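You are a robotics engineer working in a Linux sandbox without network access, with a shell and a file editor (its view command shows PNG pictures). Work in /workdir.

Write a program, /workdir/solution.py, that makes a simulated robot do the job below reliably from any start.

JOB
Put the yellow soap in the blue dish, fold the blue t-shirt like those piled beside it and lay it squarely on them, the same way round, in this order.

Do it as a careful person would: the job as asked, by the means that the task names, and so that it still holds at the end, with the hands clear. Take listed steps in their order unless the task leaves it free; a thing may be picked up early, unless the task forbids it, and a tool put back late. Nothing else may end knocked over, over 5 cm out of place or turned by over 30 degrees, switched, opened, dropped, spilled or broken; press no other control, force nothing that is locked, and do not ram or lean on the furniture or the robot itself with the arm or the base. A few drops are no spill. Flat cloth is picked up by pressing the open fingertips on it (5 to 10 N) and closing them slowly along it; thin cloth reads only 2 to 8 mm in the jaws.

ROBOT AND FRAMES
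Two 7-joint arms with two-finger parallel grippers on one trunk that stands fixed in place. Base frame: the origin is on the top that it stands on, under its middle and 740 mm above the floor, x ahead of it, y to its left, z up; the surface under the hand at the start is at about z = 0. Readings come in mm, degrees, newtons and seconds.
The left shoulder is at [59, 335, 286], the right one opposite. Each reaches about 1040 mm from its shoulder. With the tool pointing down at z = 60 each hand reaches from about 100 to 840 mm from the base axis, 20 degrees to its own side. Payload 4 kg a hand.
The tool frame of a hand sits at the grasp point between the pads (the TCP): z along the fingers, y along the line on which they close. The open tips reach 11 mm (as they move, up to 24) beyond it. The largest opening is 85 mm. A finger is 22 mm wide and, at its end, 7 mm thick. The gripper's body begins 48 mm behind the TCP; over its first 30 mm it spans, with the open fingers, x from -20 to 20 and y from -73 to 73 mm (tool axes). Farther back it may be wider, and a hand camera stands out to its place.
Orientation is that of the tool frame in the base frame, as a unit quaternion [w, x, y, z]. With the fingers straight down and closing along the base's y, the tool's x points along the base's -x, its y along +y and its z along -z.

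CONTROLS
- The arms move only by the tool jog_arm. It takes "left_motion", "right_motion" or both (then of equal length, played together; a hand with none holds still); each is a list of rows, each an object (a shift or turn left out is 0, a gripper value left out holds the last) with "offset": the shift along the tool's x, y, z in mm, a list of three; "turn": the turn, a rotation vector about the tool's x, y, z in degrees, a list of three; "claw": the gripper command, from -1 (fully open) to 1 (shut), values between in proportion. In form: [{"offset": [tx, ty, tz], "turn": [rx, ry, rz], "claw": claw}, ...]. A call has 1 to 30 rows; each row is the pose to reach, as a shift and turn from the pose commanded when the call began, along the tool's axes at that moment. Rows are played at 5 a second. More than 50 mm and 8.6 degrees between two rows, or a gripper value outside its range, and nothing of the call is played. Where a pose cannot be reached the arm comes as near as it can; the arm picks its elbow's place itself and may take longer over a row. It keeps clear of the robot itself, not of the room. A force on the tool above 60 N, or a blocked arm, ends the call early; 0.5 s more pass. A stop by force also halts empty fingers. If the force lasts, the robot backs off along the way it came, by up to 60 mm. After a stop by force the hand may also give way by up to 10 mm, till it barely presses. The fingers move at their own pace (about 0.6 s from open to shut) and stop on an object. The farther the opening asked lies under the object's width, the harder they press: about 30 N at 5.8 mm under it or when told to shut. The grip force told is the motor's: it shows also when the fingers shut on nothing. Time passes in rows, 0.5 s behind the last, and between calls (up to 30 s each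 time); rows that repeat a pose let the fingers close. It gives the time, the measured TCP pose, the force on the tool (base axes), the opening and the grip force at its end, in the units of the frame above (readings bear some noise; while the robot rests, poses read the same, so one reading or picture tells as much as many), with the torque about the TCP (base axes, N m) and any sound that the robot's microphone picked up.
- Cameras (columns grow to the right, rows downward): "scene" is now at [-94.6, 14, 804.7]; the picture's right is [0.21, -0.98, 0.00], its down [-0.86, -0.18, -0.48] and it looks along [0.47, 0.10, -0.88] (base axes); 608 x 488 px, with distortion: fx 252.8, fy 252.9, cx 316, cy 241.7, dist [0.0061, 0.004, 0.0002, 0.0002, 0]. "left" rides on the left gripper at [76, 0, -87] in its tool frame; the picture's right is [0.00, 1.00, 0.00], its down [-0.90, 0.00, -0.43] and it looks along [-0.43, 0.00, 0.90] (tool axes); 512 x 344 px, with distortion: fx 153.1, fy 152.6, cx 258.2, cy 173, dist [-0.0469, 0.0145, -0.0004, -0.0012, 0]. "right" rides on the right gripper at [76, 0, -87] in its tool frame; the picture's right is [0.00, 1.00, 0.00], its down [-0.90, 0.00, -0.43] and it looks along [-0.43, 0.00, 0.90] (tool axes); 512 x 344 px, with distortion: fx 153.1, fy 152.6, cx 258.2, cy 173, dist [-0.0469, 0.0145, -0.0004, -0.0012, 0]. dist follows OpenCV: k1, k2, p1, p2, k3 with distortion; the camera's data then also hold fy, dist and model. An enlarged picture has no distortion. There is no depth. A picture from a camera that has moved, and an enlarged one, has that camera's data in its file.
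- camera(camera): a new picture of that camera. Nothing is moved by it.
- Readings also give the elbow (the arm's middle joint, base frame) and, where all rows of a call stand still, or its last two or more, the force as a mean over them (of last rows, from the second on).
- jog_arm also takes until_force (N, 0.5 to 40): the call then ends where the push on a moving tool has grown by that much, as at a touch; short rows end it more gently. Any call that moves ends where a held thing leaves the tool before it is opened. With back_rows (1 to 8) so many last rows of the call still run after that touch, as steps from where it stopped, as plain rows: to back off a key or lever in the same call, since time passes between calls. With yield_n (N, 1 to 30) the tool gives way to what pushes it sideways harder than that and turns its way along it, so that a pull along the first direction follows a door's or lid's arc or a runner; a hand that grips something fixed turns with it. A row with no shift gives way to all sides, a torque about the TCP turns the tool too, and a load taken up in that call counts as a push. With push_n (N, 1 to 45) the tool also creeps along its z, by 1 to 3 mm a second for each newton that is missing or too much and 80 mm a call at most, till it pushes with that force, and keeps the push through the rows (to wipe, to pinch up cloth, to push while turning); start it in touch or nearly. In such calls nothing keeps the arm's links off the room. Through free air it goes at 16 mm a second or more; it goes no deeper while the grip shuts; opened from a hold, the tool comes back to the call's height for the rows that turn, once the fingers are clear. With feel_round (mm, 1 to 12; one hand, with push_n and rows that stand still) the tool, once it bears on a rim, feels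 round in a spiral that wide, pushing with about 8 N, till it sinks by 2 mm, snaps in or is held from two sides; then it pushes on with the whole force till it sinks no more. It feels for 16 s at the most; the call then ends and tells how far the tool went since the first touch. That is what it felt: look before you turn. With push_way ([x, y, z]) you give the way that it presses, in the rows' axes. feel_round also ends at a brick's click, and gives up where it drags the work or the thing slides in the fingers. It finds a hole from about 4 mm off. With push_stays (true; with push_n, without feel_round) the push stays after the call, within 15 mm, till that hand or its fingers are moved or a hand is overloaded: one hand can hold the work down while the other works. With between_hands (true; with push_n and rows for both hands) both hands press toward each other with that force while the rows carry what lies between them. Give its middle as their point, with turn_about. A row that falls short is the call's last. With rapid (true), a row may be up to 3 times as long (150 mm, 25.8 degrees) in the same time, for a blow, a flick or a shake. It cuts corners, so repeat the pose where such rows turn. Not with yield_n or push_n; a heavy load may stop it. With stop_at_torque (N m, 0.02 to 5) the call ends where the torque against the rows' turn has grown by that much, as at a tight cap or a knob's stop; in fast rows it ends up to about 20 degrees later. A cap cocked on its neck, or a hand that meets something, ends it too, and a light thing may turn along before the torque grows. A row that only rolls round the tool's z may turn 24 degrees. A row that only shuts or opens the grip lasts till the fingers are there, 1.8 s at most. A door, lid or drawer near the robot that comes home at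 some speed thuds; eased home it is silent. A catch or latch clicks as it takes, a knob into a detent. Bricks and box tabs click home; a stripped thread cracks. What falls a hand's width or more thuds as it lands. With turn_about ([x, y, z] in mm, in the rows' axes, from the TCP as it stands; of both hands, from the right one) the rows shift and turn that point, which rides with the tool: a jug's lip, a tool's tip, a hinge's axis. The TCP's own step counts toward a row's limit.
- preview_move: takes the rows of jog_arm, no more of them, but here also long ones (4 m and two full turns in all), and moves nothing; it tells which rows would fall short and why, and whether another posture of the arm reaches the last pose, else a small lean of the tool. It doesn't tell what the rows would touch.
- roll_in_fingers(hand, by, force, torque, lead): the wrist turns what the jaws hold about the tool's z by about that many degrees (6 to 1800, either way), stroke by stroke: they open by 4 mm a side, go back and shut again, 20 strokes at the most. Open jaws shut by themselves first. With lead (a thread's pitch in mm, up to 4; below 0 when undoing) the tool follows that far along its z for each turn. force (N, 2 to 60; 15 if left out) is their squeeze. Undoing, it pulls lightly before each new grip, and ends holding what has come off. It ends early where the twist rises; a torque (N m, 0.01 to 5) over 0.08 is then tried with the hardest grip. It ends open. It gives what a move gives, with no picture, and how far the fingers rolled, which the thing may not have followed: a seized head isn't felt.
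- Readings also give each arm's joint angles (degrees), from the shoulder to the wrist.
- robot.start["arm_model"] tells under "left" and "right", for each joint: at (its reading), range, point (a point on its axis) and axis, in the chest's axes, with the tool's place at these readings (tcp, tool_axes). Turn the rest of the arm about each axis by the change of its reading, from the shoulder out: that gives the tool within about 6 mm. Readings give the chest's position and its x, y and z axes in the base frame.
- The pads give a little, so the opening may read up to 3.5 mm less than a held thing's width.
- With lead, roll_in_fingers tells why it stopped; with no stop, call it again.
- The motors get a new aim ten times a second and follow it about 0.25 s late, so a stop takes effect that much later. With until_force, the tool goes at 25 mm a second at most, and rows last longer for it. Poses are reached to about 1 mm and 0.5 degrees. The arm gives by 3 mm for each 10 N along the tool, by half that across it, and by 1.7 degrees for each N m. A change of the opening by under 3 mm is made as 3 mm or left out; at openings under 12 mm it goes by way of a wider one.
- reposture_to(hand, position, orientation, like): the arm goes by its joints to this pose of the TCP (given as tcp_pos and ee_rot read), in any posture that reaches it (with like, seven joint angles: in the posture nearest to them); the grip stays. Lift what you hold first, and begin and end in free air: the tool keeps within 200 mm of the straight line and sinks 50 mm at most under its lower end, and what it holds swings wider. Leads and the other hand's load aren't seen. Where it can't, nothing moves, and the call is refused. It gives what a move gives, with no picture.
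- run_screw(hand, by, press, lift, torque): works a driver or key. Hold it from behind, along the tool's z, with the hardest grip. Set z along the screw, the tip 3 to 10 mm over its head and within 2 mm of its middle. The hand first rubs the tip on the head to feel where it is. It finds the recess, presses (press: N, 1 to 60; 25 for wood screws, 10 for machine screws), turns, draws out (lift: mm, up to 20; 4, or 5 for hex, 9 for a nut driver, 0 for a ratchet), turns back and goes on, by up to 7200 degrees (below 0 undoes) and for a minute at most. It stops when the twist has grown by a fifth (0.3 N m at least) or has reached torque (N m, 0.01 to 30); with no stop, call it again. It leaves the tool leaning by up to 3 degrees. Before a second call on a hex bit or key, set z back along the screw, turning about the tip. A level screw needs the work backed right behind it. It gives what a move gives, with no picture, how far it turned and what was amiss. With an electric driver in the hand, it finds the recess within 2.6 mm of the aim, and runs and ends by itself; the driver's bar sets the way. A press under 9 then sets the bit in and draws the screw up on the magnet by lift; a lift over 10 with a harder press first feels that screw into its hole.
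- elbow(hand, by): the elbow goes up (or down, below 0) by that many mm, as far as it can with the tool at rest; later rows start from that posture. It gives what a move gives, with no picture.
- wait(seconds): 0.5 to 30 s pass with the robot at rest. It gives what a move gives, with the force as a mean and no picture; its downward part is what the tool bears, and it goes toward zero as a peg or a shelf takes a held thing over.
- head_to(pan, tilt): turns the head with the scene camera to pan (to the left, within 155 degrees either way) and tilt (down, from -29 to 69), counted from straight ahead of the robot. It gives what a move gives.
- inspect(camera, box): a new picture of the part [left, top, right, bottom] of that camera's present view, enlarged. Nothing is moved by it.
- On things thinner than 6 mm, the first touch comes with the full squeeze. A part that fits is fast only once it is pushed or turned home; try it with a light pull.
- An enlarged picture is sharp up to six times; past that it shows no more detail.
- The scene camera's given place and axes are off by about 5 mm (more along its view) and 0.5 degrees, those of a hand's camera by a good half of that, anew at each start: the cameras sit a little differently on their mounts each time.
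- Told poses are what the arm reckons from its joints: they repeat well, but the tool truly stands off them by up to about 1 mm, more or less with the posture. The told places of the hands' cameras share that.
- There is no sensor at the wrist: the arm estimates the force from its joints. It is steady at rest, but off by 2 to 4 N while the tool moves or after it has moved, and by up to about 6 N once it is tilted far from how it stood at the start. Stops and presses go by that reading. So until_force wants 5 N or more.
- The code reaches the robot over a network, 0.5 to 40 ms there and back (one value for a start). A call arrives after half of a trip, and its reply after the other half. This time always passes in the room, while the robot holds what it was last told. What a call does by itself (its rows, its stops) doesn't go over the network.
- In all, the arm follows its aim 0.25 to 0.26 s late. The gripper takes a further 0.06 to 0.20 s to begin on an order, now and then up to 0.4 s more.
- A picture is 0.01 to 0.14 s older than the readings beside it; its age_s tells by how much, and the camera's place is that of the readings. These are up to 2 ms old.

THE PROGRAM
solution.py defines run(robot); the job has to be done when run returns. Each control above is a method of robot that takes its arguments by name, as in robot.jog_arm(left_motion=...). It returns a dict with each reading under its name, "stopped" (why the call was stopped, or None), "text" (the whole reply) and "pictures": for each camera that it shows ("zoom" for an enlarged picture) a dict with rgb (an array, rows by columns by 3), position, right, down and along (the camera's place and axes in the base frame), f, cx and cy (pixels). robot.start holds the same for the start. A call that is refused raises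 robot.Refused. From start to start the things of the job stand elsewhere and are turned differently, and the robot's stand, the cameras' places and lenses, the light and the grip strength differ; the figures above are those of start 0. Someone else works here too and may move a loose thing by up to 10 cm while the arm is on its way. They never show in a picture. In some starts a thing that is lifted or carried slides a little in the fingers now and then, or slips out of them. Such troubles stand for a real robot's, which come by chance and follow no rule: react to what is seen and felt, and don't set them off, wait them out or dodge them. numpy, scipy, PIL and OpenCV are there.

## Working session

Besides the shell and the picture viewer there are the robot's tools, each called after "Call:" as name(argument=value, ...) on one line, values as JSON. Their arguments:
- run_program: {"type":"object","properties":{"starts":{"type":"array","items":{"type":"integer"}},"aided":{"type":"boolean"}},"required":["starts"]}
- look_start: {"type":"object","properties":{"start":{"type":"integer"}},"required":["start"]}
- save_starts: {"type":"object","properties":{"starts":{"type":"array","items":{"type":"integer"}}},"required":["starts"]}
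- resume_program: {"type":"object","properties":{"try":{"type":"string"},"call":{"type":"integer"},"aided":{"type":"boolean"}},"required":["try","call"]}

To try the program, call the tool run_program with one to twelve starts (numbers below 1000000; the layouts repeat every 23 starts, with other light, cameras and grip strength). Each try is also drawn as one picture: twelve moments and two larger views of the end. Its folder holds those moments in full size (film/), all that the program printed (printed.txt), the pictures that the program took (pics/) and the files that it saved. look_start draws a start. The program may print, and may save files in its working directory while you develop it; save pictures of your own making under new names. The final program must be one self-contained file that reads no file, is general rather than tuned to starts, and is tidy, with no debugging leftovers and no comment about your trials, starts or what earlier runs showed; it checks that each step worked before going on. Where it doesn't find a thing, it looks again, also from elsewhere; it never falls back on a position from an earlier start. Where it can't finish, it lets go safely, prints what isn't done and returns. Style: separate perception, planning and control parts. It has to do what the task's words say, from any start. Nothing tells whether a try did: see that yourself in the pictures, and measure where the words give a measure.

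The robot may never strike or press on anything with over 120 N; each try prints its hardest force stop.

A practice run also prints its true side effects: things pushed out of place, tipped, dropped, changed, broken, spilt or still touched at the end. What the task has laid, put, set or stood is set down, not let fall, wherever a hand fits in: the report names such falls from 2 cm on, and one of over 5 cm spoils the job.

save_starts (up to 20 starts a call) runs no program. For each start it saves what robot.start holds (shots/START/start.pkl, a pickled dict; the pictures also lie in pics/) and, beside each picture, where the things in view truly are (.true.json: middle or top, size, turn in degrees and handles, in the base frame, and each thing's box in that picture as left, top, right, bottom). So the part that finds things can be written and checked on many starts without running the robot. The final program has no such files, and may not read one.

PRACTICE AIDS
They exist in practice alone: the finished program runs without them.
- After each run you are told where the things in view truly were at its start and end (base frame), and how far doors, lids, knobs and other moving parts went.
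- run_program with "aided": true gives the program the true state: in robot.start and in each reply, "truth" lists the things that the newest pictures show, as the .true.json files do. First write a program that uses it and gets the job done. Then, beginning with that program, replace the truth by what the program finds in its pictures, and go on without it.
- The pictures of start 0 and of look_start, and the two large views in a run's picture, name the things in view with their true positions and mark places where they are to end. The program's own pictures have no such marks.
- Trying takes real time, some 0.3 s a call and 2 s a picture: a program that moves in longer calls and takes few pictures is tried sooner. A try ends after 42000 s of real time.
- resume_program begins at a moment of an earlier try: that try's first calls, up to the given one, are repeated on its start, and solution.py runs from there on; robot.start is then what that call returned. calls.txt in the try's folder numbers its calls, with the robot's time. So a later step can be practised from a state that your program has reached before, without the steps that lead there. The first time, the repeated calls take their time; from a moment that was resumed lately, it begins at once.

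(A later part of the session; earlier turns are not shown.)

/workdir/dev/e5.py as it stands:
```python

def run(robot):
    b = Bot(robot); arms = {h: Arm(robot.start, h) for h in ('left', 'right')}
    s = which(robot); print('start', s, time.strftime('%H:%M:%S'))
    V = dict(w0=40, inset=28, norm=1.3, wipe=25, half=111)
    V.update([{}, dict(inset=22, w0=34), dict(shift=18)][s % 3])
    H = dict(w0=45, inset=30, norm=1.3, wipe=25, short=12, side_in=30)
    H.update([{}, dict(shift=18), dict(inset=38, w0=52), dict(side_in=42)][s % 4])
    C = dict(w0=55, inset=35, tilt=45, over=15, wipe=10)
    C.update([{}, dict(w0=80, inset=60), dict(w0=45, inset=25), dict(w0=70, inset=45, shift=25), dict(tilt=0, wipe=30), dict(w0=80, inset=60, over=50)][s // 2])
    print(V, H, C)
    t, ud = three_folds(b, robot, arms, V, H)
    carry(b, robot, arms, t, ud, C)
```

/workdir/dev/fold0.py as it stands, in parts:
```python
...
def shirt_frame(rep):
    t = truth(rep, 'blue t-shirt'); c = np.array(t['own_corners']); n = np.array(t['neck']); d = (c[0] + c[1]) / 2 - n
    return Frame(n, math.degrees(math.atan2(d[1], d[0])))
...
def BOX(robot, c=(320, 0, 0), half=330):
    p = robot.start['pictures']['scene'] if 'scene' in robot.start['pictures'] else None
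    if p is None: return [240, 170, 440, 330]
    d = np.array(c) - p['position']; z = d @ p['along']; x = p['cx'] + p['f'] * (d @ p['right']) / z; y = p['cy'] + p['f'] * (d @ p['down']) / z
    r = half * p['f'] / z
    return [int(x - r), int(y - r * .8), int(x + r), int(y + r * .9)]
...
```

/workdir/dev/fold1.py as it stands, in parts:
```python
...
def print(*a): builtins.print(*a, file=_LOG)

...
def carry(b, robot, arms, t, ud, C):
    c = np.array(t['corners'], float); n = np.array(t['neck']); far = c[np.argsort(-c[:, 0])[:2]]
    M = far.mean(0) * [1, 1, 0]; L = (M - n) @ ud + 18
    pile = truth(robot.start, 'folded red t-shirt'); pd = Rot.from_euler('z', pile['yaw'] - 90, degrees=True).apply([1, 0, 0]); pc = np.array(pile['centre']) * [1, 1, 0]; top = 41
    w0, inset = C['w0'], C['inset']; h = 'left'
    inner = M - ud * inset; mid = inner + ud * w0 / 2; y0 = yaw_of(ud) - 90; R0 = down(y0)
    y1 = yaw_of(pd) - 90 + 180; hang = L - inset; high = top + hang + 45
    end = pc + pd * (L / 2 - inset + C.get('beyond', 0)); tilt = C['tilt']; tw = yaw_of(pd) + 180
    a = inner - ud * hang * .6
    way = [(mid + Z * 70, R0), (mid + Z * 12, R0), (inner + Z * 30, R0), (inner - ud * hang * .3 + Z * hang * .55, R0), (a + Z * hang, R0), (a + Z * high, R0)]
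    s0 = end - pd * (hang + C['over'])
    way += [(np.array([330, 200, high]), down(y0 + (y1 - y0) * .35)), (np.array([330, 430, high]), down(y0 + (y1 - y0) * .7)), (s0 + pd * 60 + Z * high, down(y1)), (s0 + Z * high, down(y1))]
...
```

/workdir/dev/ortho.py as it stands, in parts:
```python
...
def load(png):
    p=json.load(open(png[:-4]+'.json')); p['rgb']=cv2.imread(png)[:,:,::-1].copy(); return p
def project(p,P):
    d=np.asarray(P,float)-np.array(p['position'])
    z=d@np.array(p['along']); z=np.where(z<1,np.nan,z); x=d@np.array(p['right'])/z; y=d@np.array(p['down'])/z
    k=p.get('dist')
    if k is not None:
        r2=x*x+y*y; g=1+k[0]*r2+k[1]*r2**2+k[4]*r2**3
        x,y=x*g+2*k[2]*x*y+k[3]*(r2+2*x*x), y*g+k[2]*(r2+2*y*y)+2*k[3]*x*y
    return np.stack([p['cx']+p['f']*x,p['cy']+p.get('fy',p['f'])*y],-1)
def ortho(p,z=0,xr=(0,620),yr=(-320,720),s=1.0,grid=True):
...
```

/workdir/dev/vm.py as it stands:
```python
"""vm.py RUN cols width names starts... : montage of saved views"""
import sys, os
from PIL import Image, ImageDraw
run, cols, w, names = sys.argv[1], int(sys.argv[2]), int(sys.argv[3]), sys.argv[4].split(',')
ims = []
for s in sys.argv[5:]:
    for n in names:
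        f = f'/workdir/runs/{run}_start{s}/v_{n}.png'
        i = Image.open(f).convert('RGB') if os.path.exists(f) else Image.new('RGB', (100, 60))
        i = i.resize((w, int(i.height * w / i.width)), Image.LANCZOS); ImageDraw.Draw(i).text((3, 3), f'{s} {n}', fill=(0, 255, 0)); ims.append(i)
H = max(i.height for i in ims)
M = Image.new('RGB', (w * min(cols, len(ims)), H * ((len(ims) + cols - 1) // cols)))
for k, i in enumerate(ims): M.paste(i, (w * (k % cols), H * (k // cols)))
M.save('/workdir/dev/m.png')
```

View /workdir/dev/m.png

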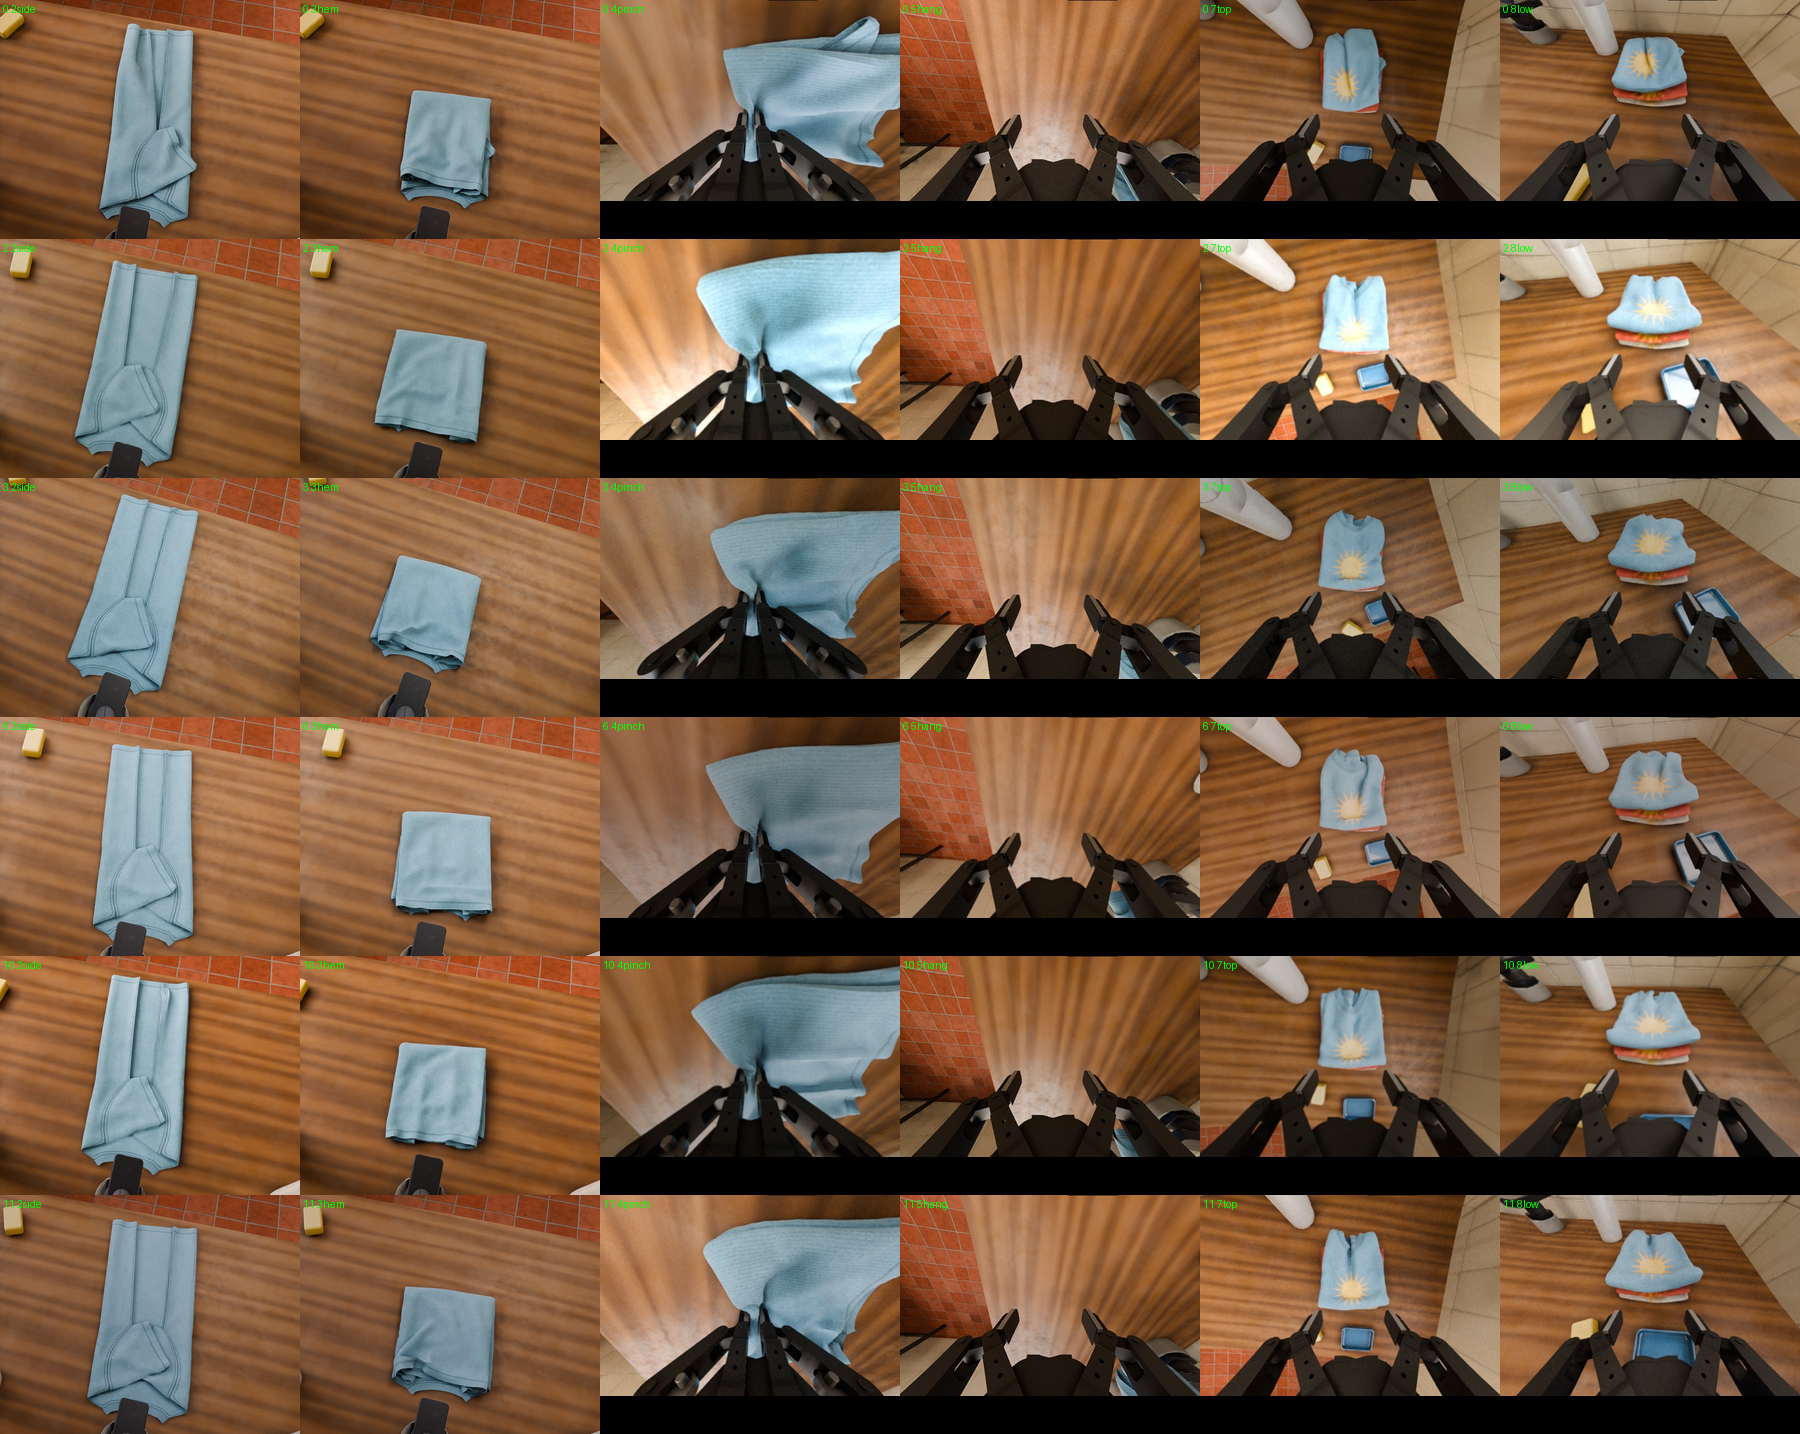

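```bash
cd /workdir
for s in 0 1 2 3 4 5 6 7 8 9 10 11; do echo "== $s $(grep -E '(pinched|landed|lifted|laid) real' runs/007_start$s/log.txt | sed -E 's/\[([a-z0-9 ]*) real.*t=([0-9.]*) L.* w=([0-9.]*) g=([0-9.]*) R.* w=([0-9.]*) g=([0-9.]*)/\3\/\4,\5\/\6/' | tr '\n' ' ')"; grep -E 'STOP|refus|!!' runs/007_start$s/log.txt | cut -c1-170 | head -3; done; grep -E '^\[' runs/007_start10/log.txt | sed -E 's/ L p=.*//' | tr '\n' ' '; python3 dev/vm.py 007 6 280 1side,2side,3hem,4pinch,6hang,7top 1 4 5 9 7 8
```

```text
== 0 4.0/7.6,4.3/8.5 4.0/8.3,4.3/8.8 3.6/30.3,3.6/8.2 3.6/29.2,4.0/8.1 4.0/29.9,3.2/30.6 4.0/30.4,3.2/29.8 7.2/14.7,85.3/0.0 6.5/13.0,85.3/0.0 6.1/12.2,85.3/0.0 
refused right it found no way there; nothing moved
refused right it found no way there; nothing moved
refused right it found no way there; nothing moved
== 1 3.6/4.4,4.0/6.8 2.4/39.4,4.0/6.8 2.4/40.0,3.6/39.7 2.4/40.4,3.6/39.5 0.0/31.9,0.0/30.9 0.0/32.4,0.0/30.0 4.8/7.2,85.2/0.1 4.8/5.7,85.2/0.1 2.4/39.7,85.2/0.1 
refused right it found no way there; nothing moved
refused right it found no way there; nothing moved
refused right it found no way there; nothing moved
== 2 4.3/7.8,4.1/9.5 4.1/7.5,4.1/9.1 4.3/8.9,4.9/6.4 4.3/9.0,4.9/6.0 5.2/7.3,7.2/11.2 4.9/6.6,7.2/11.0 10.4/30.4,85.3/0.1 9.9/28.6,85.3/0.1 8.7/25.9,85.3/0.0 
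== 3 4.0/7.0,4.8/6.1 4.0/7.0,4.8/5.4 4.4/5.4,4.8/8.7 4.4/5.6,4.8/9.5 4.8/8.4,4.4/7.8 4.4/6.7,4.0/6.1 7.2/15.3,84.8/0.1 6.8/14.4,84.8/0.0 6.4/12.2,84.8/0.0 
== 4 4.8/4.2,3.7/4.3 2.0/27.1,3.7/3.4 3.7/5.6,4.4/27.1 3.7/4.8,4.1/27.0 4.8/7.8,4.4/4.6 4.4/6.0,4.4/4.6 4.4/7.3,85.3/0.0 4.1/6.8,85.3/0.0 
refused right it found no way there; nothing moved
refused right it found no way there; nothing moved
refused right it found no way there; nothing moved
== 5 4.0/3.2,3.2/20.7 4.4/3.6,3.2/20.8 4.8/4.1,4.4/3.9 5.2/3.8,4.4/4.4 3.6/20.8,4.4/4.0 3.6/21.1,4.4/3.8 5.6/4.4,85.2/0.1 5.2/4.4,85.2/0.0 4.4/3.0,85.2/0.0 
refused right it found no way there; nothing moved
refused right it found no way there; nothing moved
refused right it found no way there; nothing moved
== 6 4.8/7.2,4.4/4.8 4.8/7.8,4.4/4.1 4.4/6.7,4.8/5.6 4.4/6.9,4.8/6.8 6.8/14.1,6.8/11.6 6.8/14.3,6.4/11.3 8.0/16.0,85.2/0.1 7.2/14.3,85.2/0.1 6.0/10.3,85.2/0.0 
== 7 4.2/4.2,4.2/4.7 1.9/28.0,2.3/27.9 
== 8 4.8/2.6,2.4/21.6 4.8/3.3,2.4/22.7 4.3/3.9,4.8/3.8 4.3/4.6,4.8/4.0 3.6/21.8,5.3/3.8 3.6/22.0,5.3/3.5 6.0/7.5,85.2/0.3 4.8/22.1,85.2/0.0 4.8/21.8,85.2/0.1 
== 9 6.1/5.8,2.3/25.2 5.3/3.2,2.3/25.6 4.9/5.0,4.6/5.0 4.9/4.6,4.9/4.8 0.0/21.1,0.0/20.7 0.0/20.9,0.0/20.9 5.3/4.9,84.7/0.1 4.6/3.1,84.7/0.1 
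refused right it found no way there; nothing moved
refused right it found no way there; nothing moved
refused right it found no way there; nothing moved
== 10 4.0/6.3,2.3/36.6 3.6/5.2,2.3/36.7 4.4/8.4,3.6/5.4 4.4/8.2,2.1/36.9 7.6/16.6,4.4/36.6 7.6/16.0,4.4/36.9 9.7/36.3,85.3/0.0 9.7/35.6,85.3/0.0 8.4/32.1,85.3/0.1 
== 11 3.2/30.2,4.4/3.5 3.2/29.5,4.4/4.0 4.8/5.3,3.6/30.0 4.8/5.6,3.6/29.4 5.2/4.9,4.0/30.3 3.2/29.8,4.0/29.9 9.6/30.2,85.2/0.1 9.2/29.6,85.2/0.0 8.8/29.4,85.2/0.0 
[reposture right real=12] t=3.7 [reposture left real=26] t=8.4 [1side down real=44] t=9.9 [1side pinched real=591] t=18.2 [1side landed real=757] t=21.9 [1side released real=868] t=24.1 [parked real=880] t=27.6 [reposture left real=898] t=32.8 [reposture right real=943] t=47.2 [2side down real=977] t=48.5 [2side pinched real=1751] t=56.9 [2side landed real=1951] t=60.2 [2side released real=2044] t=62.3 [parked real=2053] t=65.0 [reposture left real=2095] t=78.6 [reposture right real=2119] t=86.9 [3hem down real=2139] t=88.2 [3hem pinched real=2787] t=98.1 [3hem landed real=3167] t=103.0 [3hem released real=3309] t=105.3 [parked real=3333] t=108.8 [reposture left real=3358] t=116.3 [carry down real=3393] t=117.7 [carry pinched real=3739] t=122.0 [lifted real=3948] t=125.1 [moved real=4263] t=129.4 [over real=4472] t=133.0 [laid real=4656] t=136.7 [released real=4753] t=138.7 [reposture left real=4772] t=143.9 
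```

View /workdir/dev/m.png

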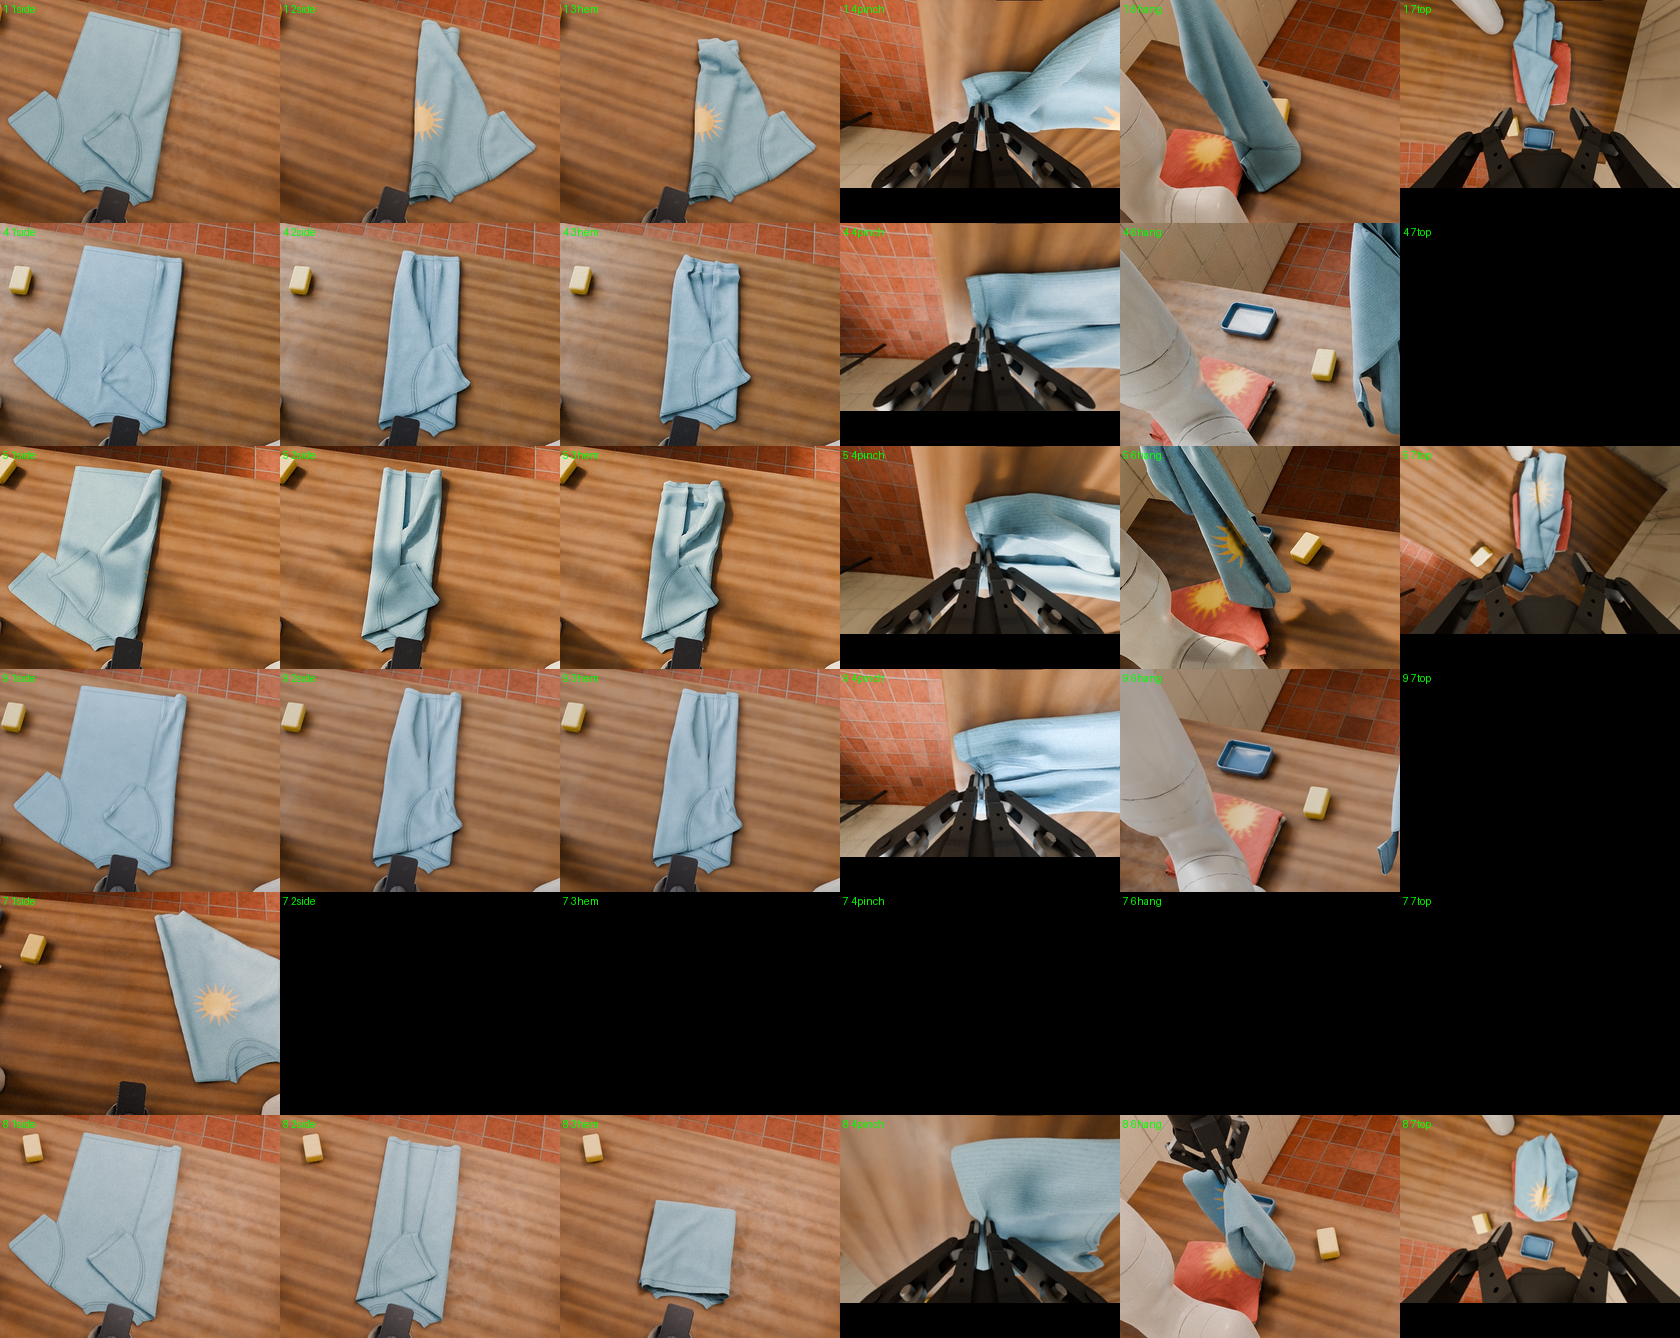

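```bash
cd /workdir; cat > dev/top.py <<'EOF'
"""top.py RUN name starts: ortho views of the end, turned to the pile's frame, with the pile's rectangle"""
import sys, pickle, math; sys.path.insert(0,'/workdir/dev')
from ortho import *
run,name=sys.argv[1:3]; ims=[]
for s in sys.argv[3:]:
    d=f'/workdir/runs/{run}_start{s}'
    p=pickle.load(open(f'{d}/v_{name}.pkl','rb'))['pictures']['zoom']
    T=pickle.load(open(f'{d}/v_9end.pkl','rb'))['truth']; t=[x for x in T if x['name']=='folded red t-shirt'][0]; b=[x for x in T if x['name']=='blue t-shirt'][0]
    a=math.radians(t['yaw']-90); u=np.array([math.cos(a),math.sin(a),0]); v=np.array([-u[1],u[0],0]); c=np.array(t['centre'])*[1,1,0]
    U,V=np.meshgrid(np.arange(160,-160,-1.),np.arange(150,-150,-1.),indexing='ij')
    uv=np.nan_to_num(project(p,c+U[...,None]*u+V[...,None]*v+[0,0,58]),nan=-9).astype(np.float32)
    im=cv2.remap(p['rgb'],uv[...,0],uv[...,1],cv2.INTER_CUBIC)
    cv2.rectangle(im,(150-107,160-122),(150+107,160+122),(0,255,0),1); cv2.putText(im,f"{s} top {b['top_z']}",(2,12),0,.45,(255,255,0))
    ims.append(im)
while len(ims)%6: ims.append(ims[0]*0)
cv2.imwrite('/workdir/dev/m.png',np.vstack([np.hstack(ims[i:i+6]) for i in range(0,len(ims),6)])[:,:,::-1])
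EOF
python3 dev/top.py 007 7top 0 2 3 6 10 11; ls runs/007_start7/film; python3 - <<'EOF'
from PIL import Image
a=Image.open('/workdir/dev/m.png'); f=Image.open('/workdir/runs/007_start7/film.png'); print(f.size)
M=Image.new('RGB',(1800,320+400)); M.paste(a,(0,0)); M.paste(f.crop((0,600,1280,1000)),(0,320)); M.save('/workdir/dev/m.png')
EOF
for s in 2 5; do grep -E '^\[' runs/007_start$s/log.txt | grep -E 'down|pinched|side landed|side released' | head -4 | cut -c1-170; done;  grep -E '^\[' runs/007_start7/log.txt | sed -n 3,7p | cut -c1-170
```

```text
00_0s.png
01_0s.png
02_6s.png
03_6s.png
04_18s.png
05_18s.png
06_29s.png
07_29s.png
08_34s.png
09_34s.png
10_38s.png
11_38s.png
(1280, 1000)
[1side down real=44] t=9.8 L p=[215.3, -190.0, 26.6] F=[-0.5, -1.3, -0.9] w=40.9 g=0.0 R p=[552.3, -87.4, 26.6] F=[-1.7, -0.5, 1.0] w=39.7 g=0.1
[1side pinched real=235] t=12.6 L p=[207.4, -177.4, 26.6] F=[1.8, -3.8, 6.5] w=4.3 g=7.8 R p=[552.6, -70.1, 26.3] F=[-2.6, -2.8, 7.2] w=4.1 g=9.5
[1side landed real=470] t=16.1 L p=[185.2, 24.3, 33.3] F=[0.3, -2.3, -1.0] w=4.1 g=7.5 R p=[544.0, -34.8, 32.7] F=[-1.4, -2.3, 3.0] w=4.1 g=9.1
[1side released real=561] t=18.2 L p=[182.5, 69.0, 112.7] F=[-0.2, -1.2, -1.3] w=40.0 g=0.2 R p=[540.8, 9.6, 113.1] F=[-0.9, -0.2, -0.2] w=40.0 g=0.1
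[1side down real=42] t=9.2 L p=[216.1, -190.8, 27.3] F=[-0.4, -1.3, 0.3] w=40.4 g=0.0 R p=[552.6, -87.6, 26.5] F=[0.9, 1.0, 0.3] w=40.4 g=0.1
[1side pinched real=256] t=11.9 L p=[208.4, -178.8, 26.2] F=[1.5, -3.7, 6.9] w=4.0 g=3.2 R p=[551.9, -70.4, 26.2] F=[-0.1, -1.6, 7.3] w=3.2 g=20.7
[1side landed real=473] t=15.4 L p=[186.3, 25.6, 32.9] F=[1.0, -3.2, -0.6] w=4.4 g=3.6 R p=[544.5, -34.3, 33.7] F=[0.2, 1.2, 2.1] w=3.2 g=20.8
[1side released real=556] t=17.6 L p=[183.7, 70.3, 113.0] F=[-0.6, 0.4, -2.9] w=40.4 g=0.1 R p=[541.2, 11.0, 113.4] F=[0.3, 0.1, -1.4] w=40.4 g=0.0
[1side down real=75] t=20.0 L p=[527.4, 162.5, 26.7] F=[-1.1, -0.5, 0.5] w=33.4 g=0.0 R p=[180.5, 218.0, 27.4] F=[1.0, -0.2, 0.1] w=34.6 g=0.0
[1side pinched real=620] t=28.5 L p=[528.4, 157.3, 26.1] F=[-0.9, -1.3, 6.1] w=4.2 g=4.2 R p=[179.6, 215.7, 26.0] F=[1.5, -0.4, 7.0] w=4.2 g=4.7
[1side landed real=778] t=32.1 L p=[534.3, 94.9, 31.5] F=[1.3, 2.5, 1.4] w=1.9 g=28.0 R p=[192.0, -12.4, 33.5] F=[0.4, 0.4, 0.6] w=2.3 g=27.9
[1side released real=916] t=34.2 L p=[537.8, 50.3, 112.1] F=[1.1, 0.3, -1.7] w=40.3 g=0.0 R p=[194.6, -57.2, 113.1] F=[-0.4, 0.6, -0.8] w=40.3 g=0.1
[parked real=1206] t=37.6 L p=[380.5, 419.8, 199.8] F=[-1.3, -0.3, -2.6] w=84.7 g=0.0 R p=[382.2, -417.4, 199.2] F=[-1.1, -0.6, -1.7] w=85.1 g=0.1
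```

View /workdir/dev/m.png

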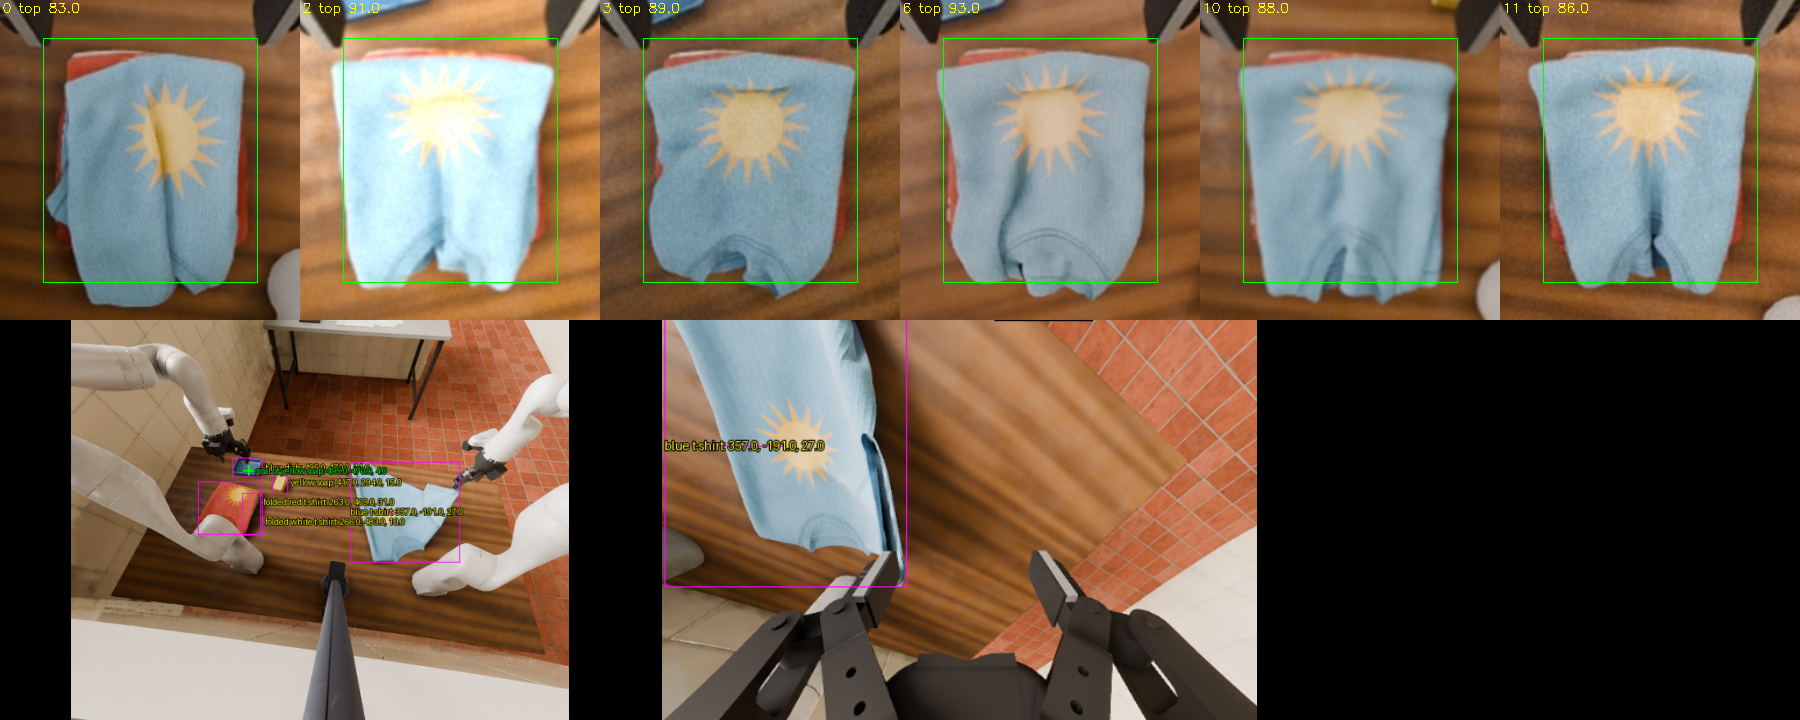

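```bash
cd /workdir; python3 - <<'EOF'
import pickle, numpy as np
for s in (2,3,6,8,10,11):
    o=[]
    for n in ('1side','2side','3hem','9end'):
        t=[x for x in pickle.load(open(f'runs/007_start{s}/v_{n}.pkl','rb'))['truth'] if x['name']=='blue t-shirt'][0]
        c=np.array(t['corners'])[:,:2]
        o.append(f"{n} z{t['centre'][2]:.0f}/{t['top_z']:.0f} "+(str(np.round(np.linalg.norm(c-np.roll(c,1,0),axis=1)).astype(int).tolist()) if n!='1side' else ''))
    print(s,' | '.join(o))
EOF
grep -E 'plan|refus|J |parked' runs/007_start0/log.txt | cut -c1-190 | sed -n 4,16p
python3 - <<'EOF'
import sys,pickle; sys.path.insert(0,'/workdir/dev')
from ortho import *
ims=[]
for n,z,xr in (('2side',8,(40,600)),('3hem',15,(80,420))):
    ims.append(np.hstack([ortho(pickle.load(open(f'/workdir/runs/007_start{s}/v_{n}.pkl','rb'))['pictures']['zoom'],z,xr,(-150,180),.9) for s in (2,3,6,8,10,11)]))
cv2.imwrite('/workdir/dev/m.png',np.vstack(ims)[:,:,::-1])
EOF
```

```text
2 1side z4/19  | 2side z6/23 [474, 192, 476, 221] | 3hem z11/34 [232, 213, 235, 205] | 9end z59/91 [144, 215, 203, 215]
3 1side z4/20  | 2side z6/22 [467, 204, 472, 202] | 3hem z11/37 [224, 200, 225, 203] | 9end z59/89 [150, 216, 199, 206]
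6 1side z4/18  | 2side z6/22 [474, 199, 467, 203] | 3hem z11/36 [227, 195, 226, 203] | 9end z59/93 [143, 216, 197, 205]
8 1side z4/24  | 2side z6/23 [467, 194, 475, 200] | 3hem z11/36 [225, 186, 227, 201] | 9end z63/101 [210, 106, 193, 170]
10 1side z4/19  | 2side z6/24 [471, 201, 472, 200] | 3hem z11/34 [230, 189, 237, 201] | 9end z56/88 [216, 169, 209, 199]
11 1side z4/23  | 2side z6/23 [468, 207, 471, 215] | 3hem z11/44 [220, 207, 220, 213] | 9end z57/86 [204, 152, 219, 211]
   J [54.1, 34.5, -18.2, 127.4, 28.8, 21.8, -73.5] [5.6, 64.6, -54.6, 78.0, 54.5, 65.2, 116.8]
[parked real=860] t=27.1 L p=[381.3, 418.6, 201.6] F=[1.5, 0.3, -0.9] w=85.3 g=0.0 R p=[379.9, -420.0, 199.4] F=[0.1, 1.4, 0.3] w=85.3 g=0.0
plan room 22 {'left': (0, 50, [-19.0, 57.0, -64.0, 93.0, 55.0, 67.0, 117.0]), 'right': (1, 10, [72.0, 52.0, -13.0, 67.0, 11.0, 62.0, -108.0])} 0.15
   J [-18.1, 55.7, -61.8, 92.8, 53.0, 65.3, 118.9] [-71.5, 37.9, -85.5, 114.6, 41.7, 68.1, 153.0]
   J [-18.1, 55.6, -61.7, 92.9, 53.0, 65.2, 118.9] [72.0, 51.7, -11.7, 67.3, 10.3, 62.0, -107.2]
   J [-2.6, 63.1, -56.1, 85.3, 55.9, 62.8, 110.6] [52.3, 35.6, -20.0, 124.7, 29.0, 24.4, -65.2]
[parked real=2085] t=64.4 L p=[378.7, 419.3, 199.6] F=[0.4, 0.7, -0.1] w=85.0 g=0.1 R p=[379.7, -419.1, 200.3] F=[-1.2, 0.5, 1.0] w=85.3 g=0.1
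plan room 19 {'left': (0, -10, [35.0, 45.0, 14.0, 82.0, -12.0, 55.0, -112.0]), 'right': (1, -10, [37.0, 49.0, 13.0, 73.0, -11.0, 59.0, -110.0])} 0.18
   J [35.5, 45.1, 14.3, 81.4, -12.3, 55.2, -111.2] [-24.3, 11.6, -10.5, 115.5, 3.2, 53.2, 42.5]
refused right it found no way there; nothing moved
refused right it found no way there; nothing moved
refused right it found no way there; nothing moved
   J [69.9, 28.8, 1.8, 134.0, -2.5, 17.4, -158.9] [74.7, 28.6, 7.4, 134.7, -11.1, 17.4, -144.2]
```

View /workdir/dev/m.png

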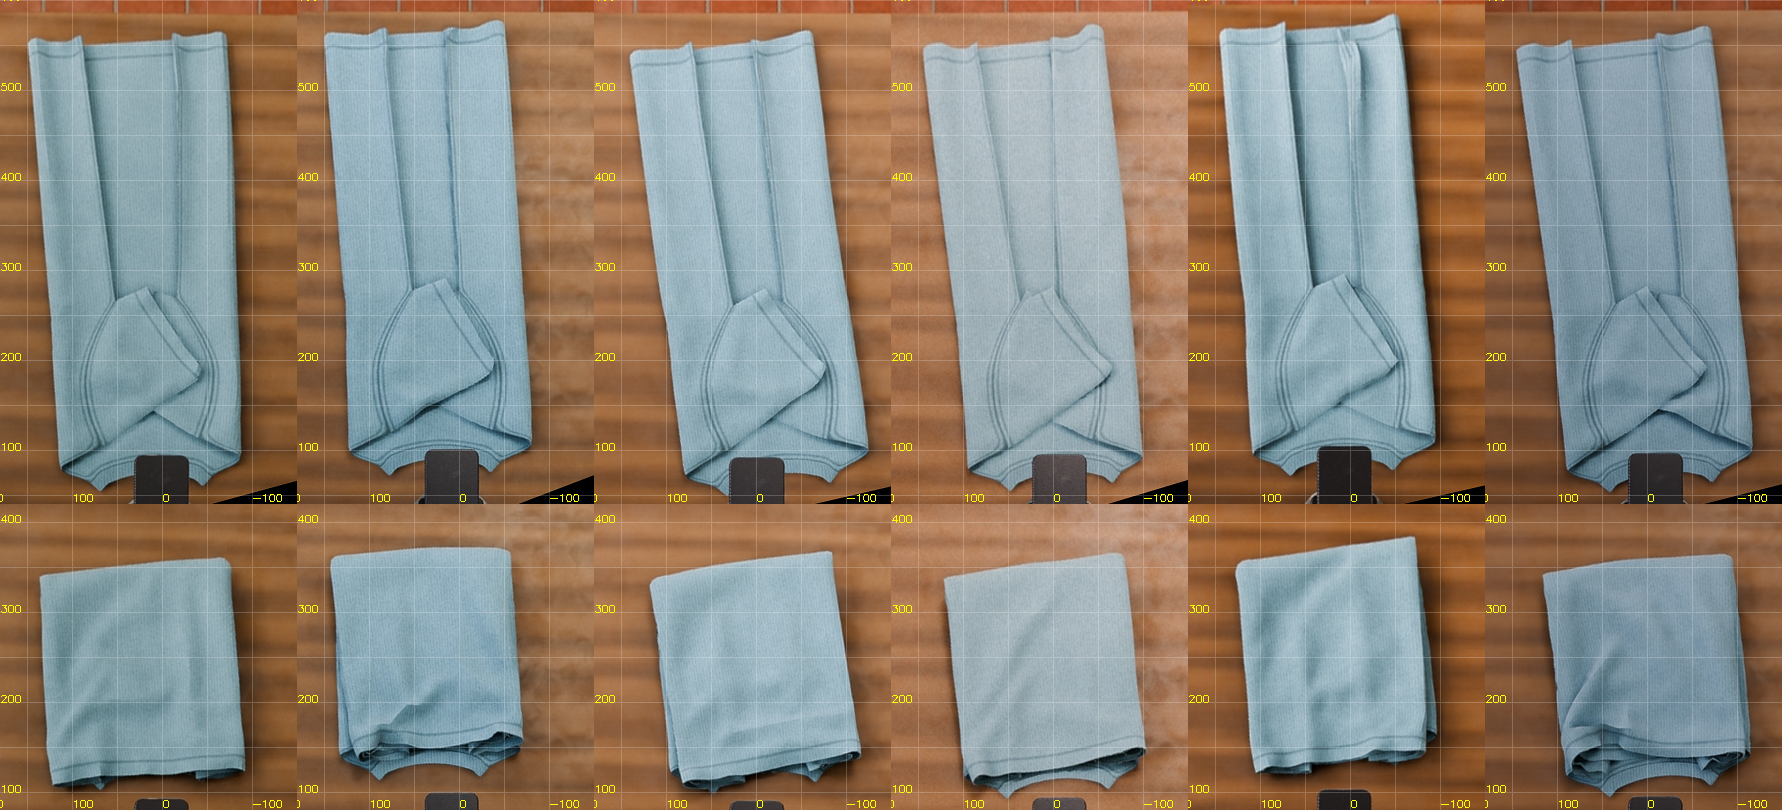

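```bash
cd /workdir; ls; ls dev; wc -l dev/*.py
```

```text
dev
pics
runs
shots
solution.py
start0
e1.py
e2.py
e3.py
e4.py
e5.py
fake.py
fold0.py
fold1.py
kin.py
last.sh
lib0.py
m.png
mont.py
ortho.py
scenes0.png
scenes1.png
t1.py
top.py
vm.py
   21 dev/e1.py
   24 dev/e2.py
   27 dev/e3.py
   15 dev/e4.py
   13 dev/e5.py
   52 dev/fake.py
   90 dev/fold0.py
  100 dev/fold1.py
  102 dev/kin.py
   77 dev/lib0.py
   14 dev/mont.py
   30 dev/ortho.py
   15 dev/t1.py
   16 dev/top.py
   14 dev/vm.py
  610 total
```

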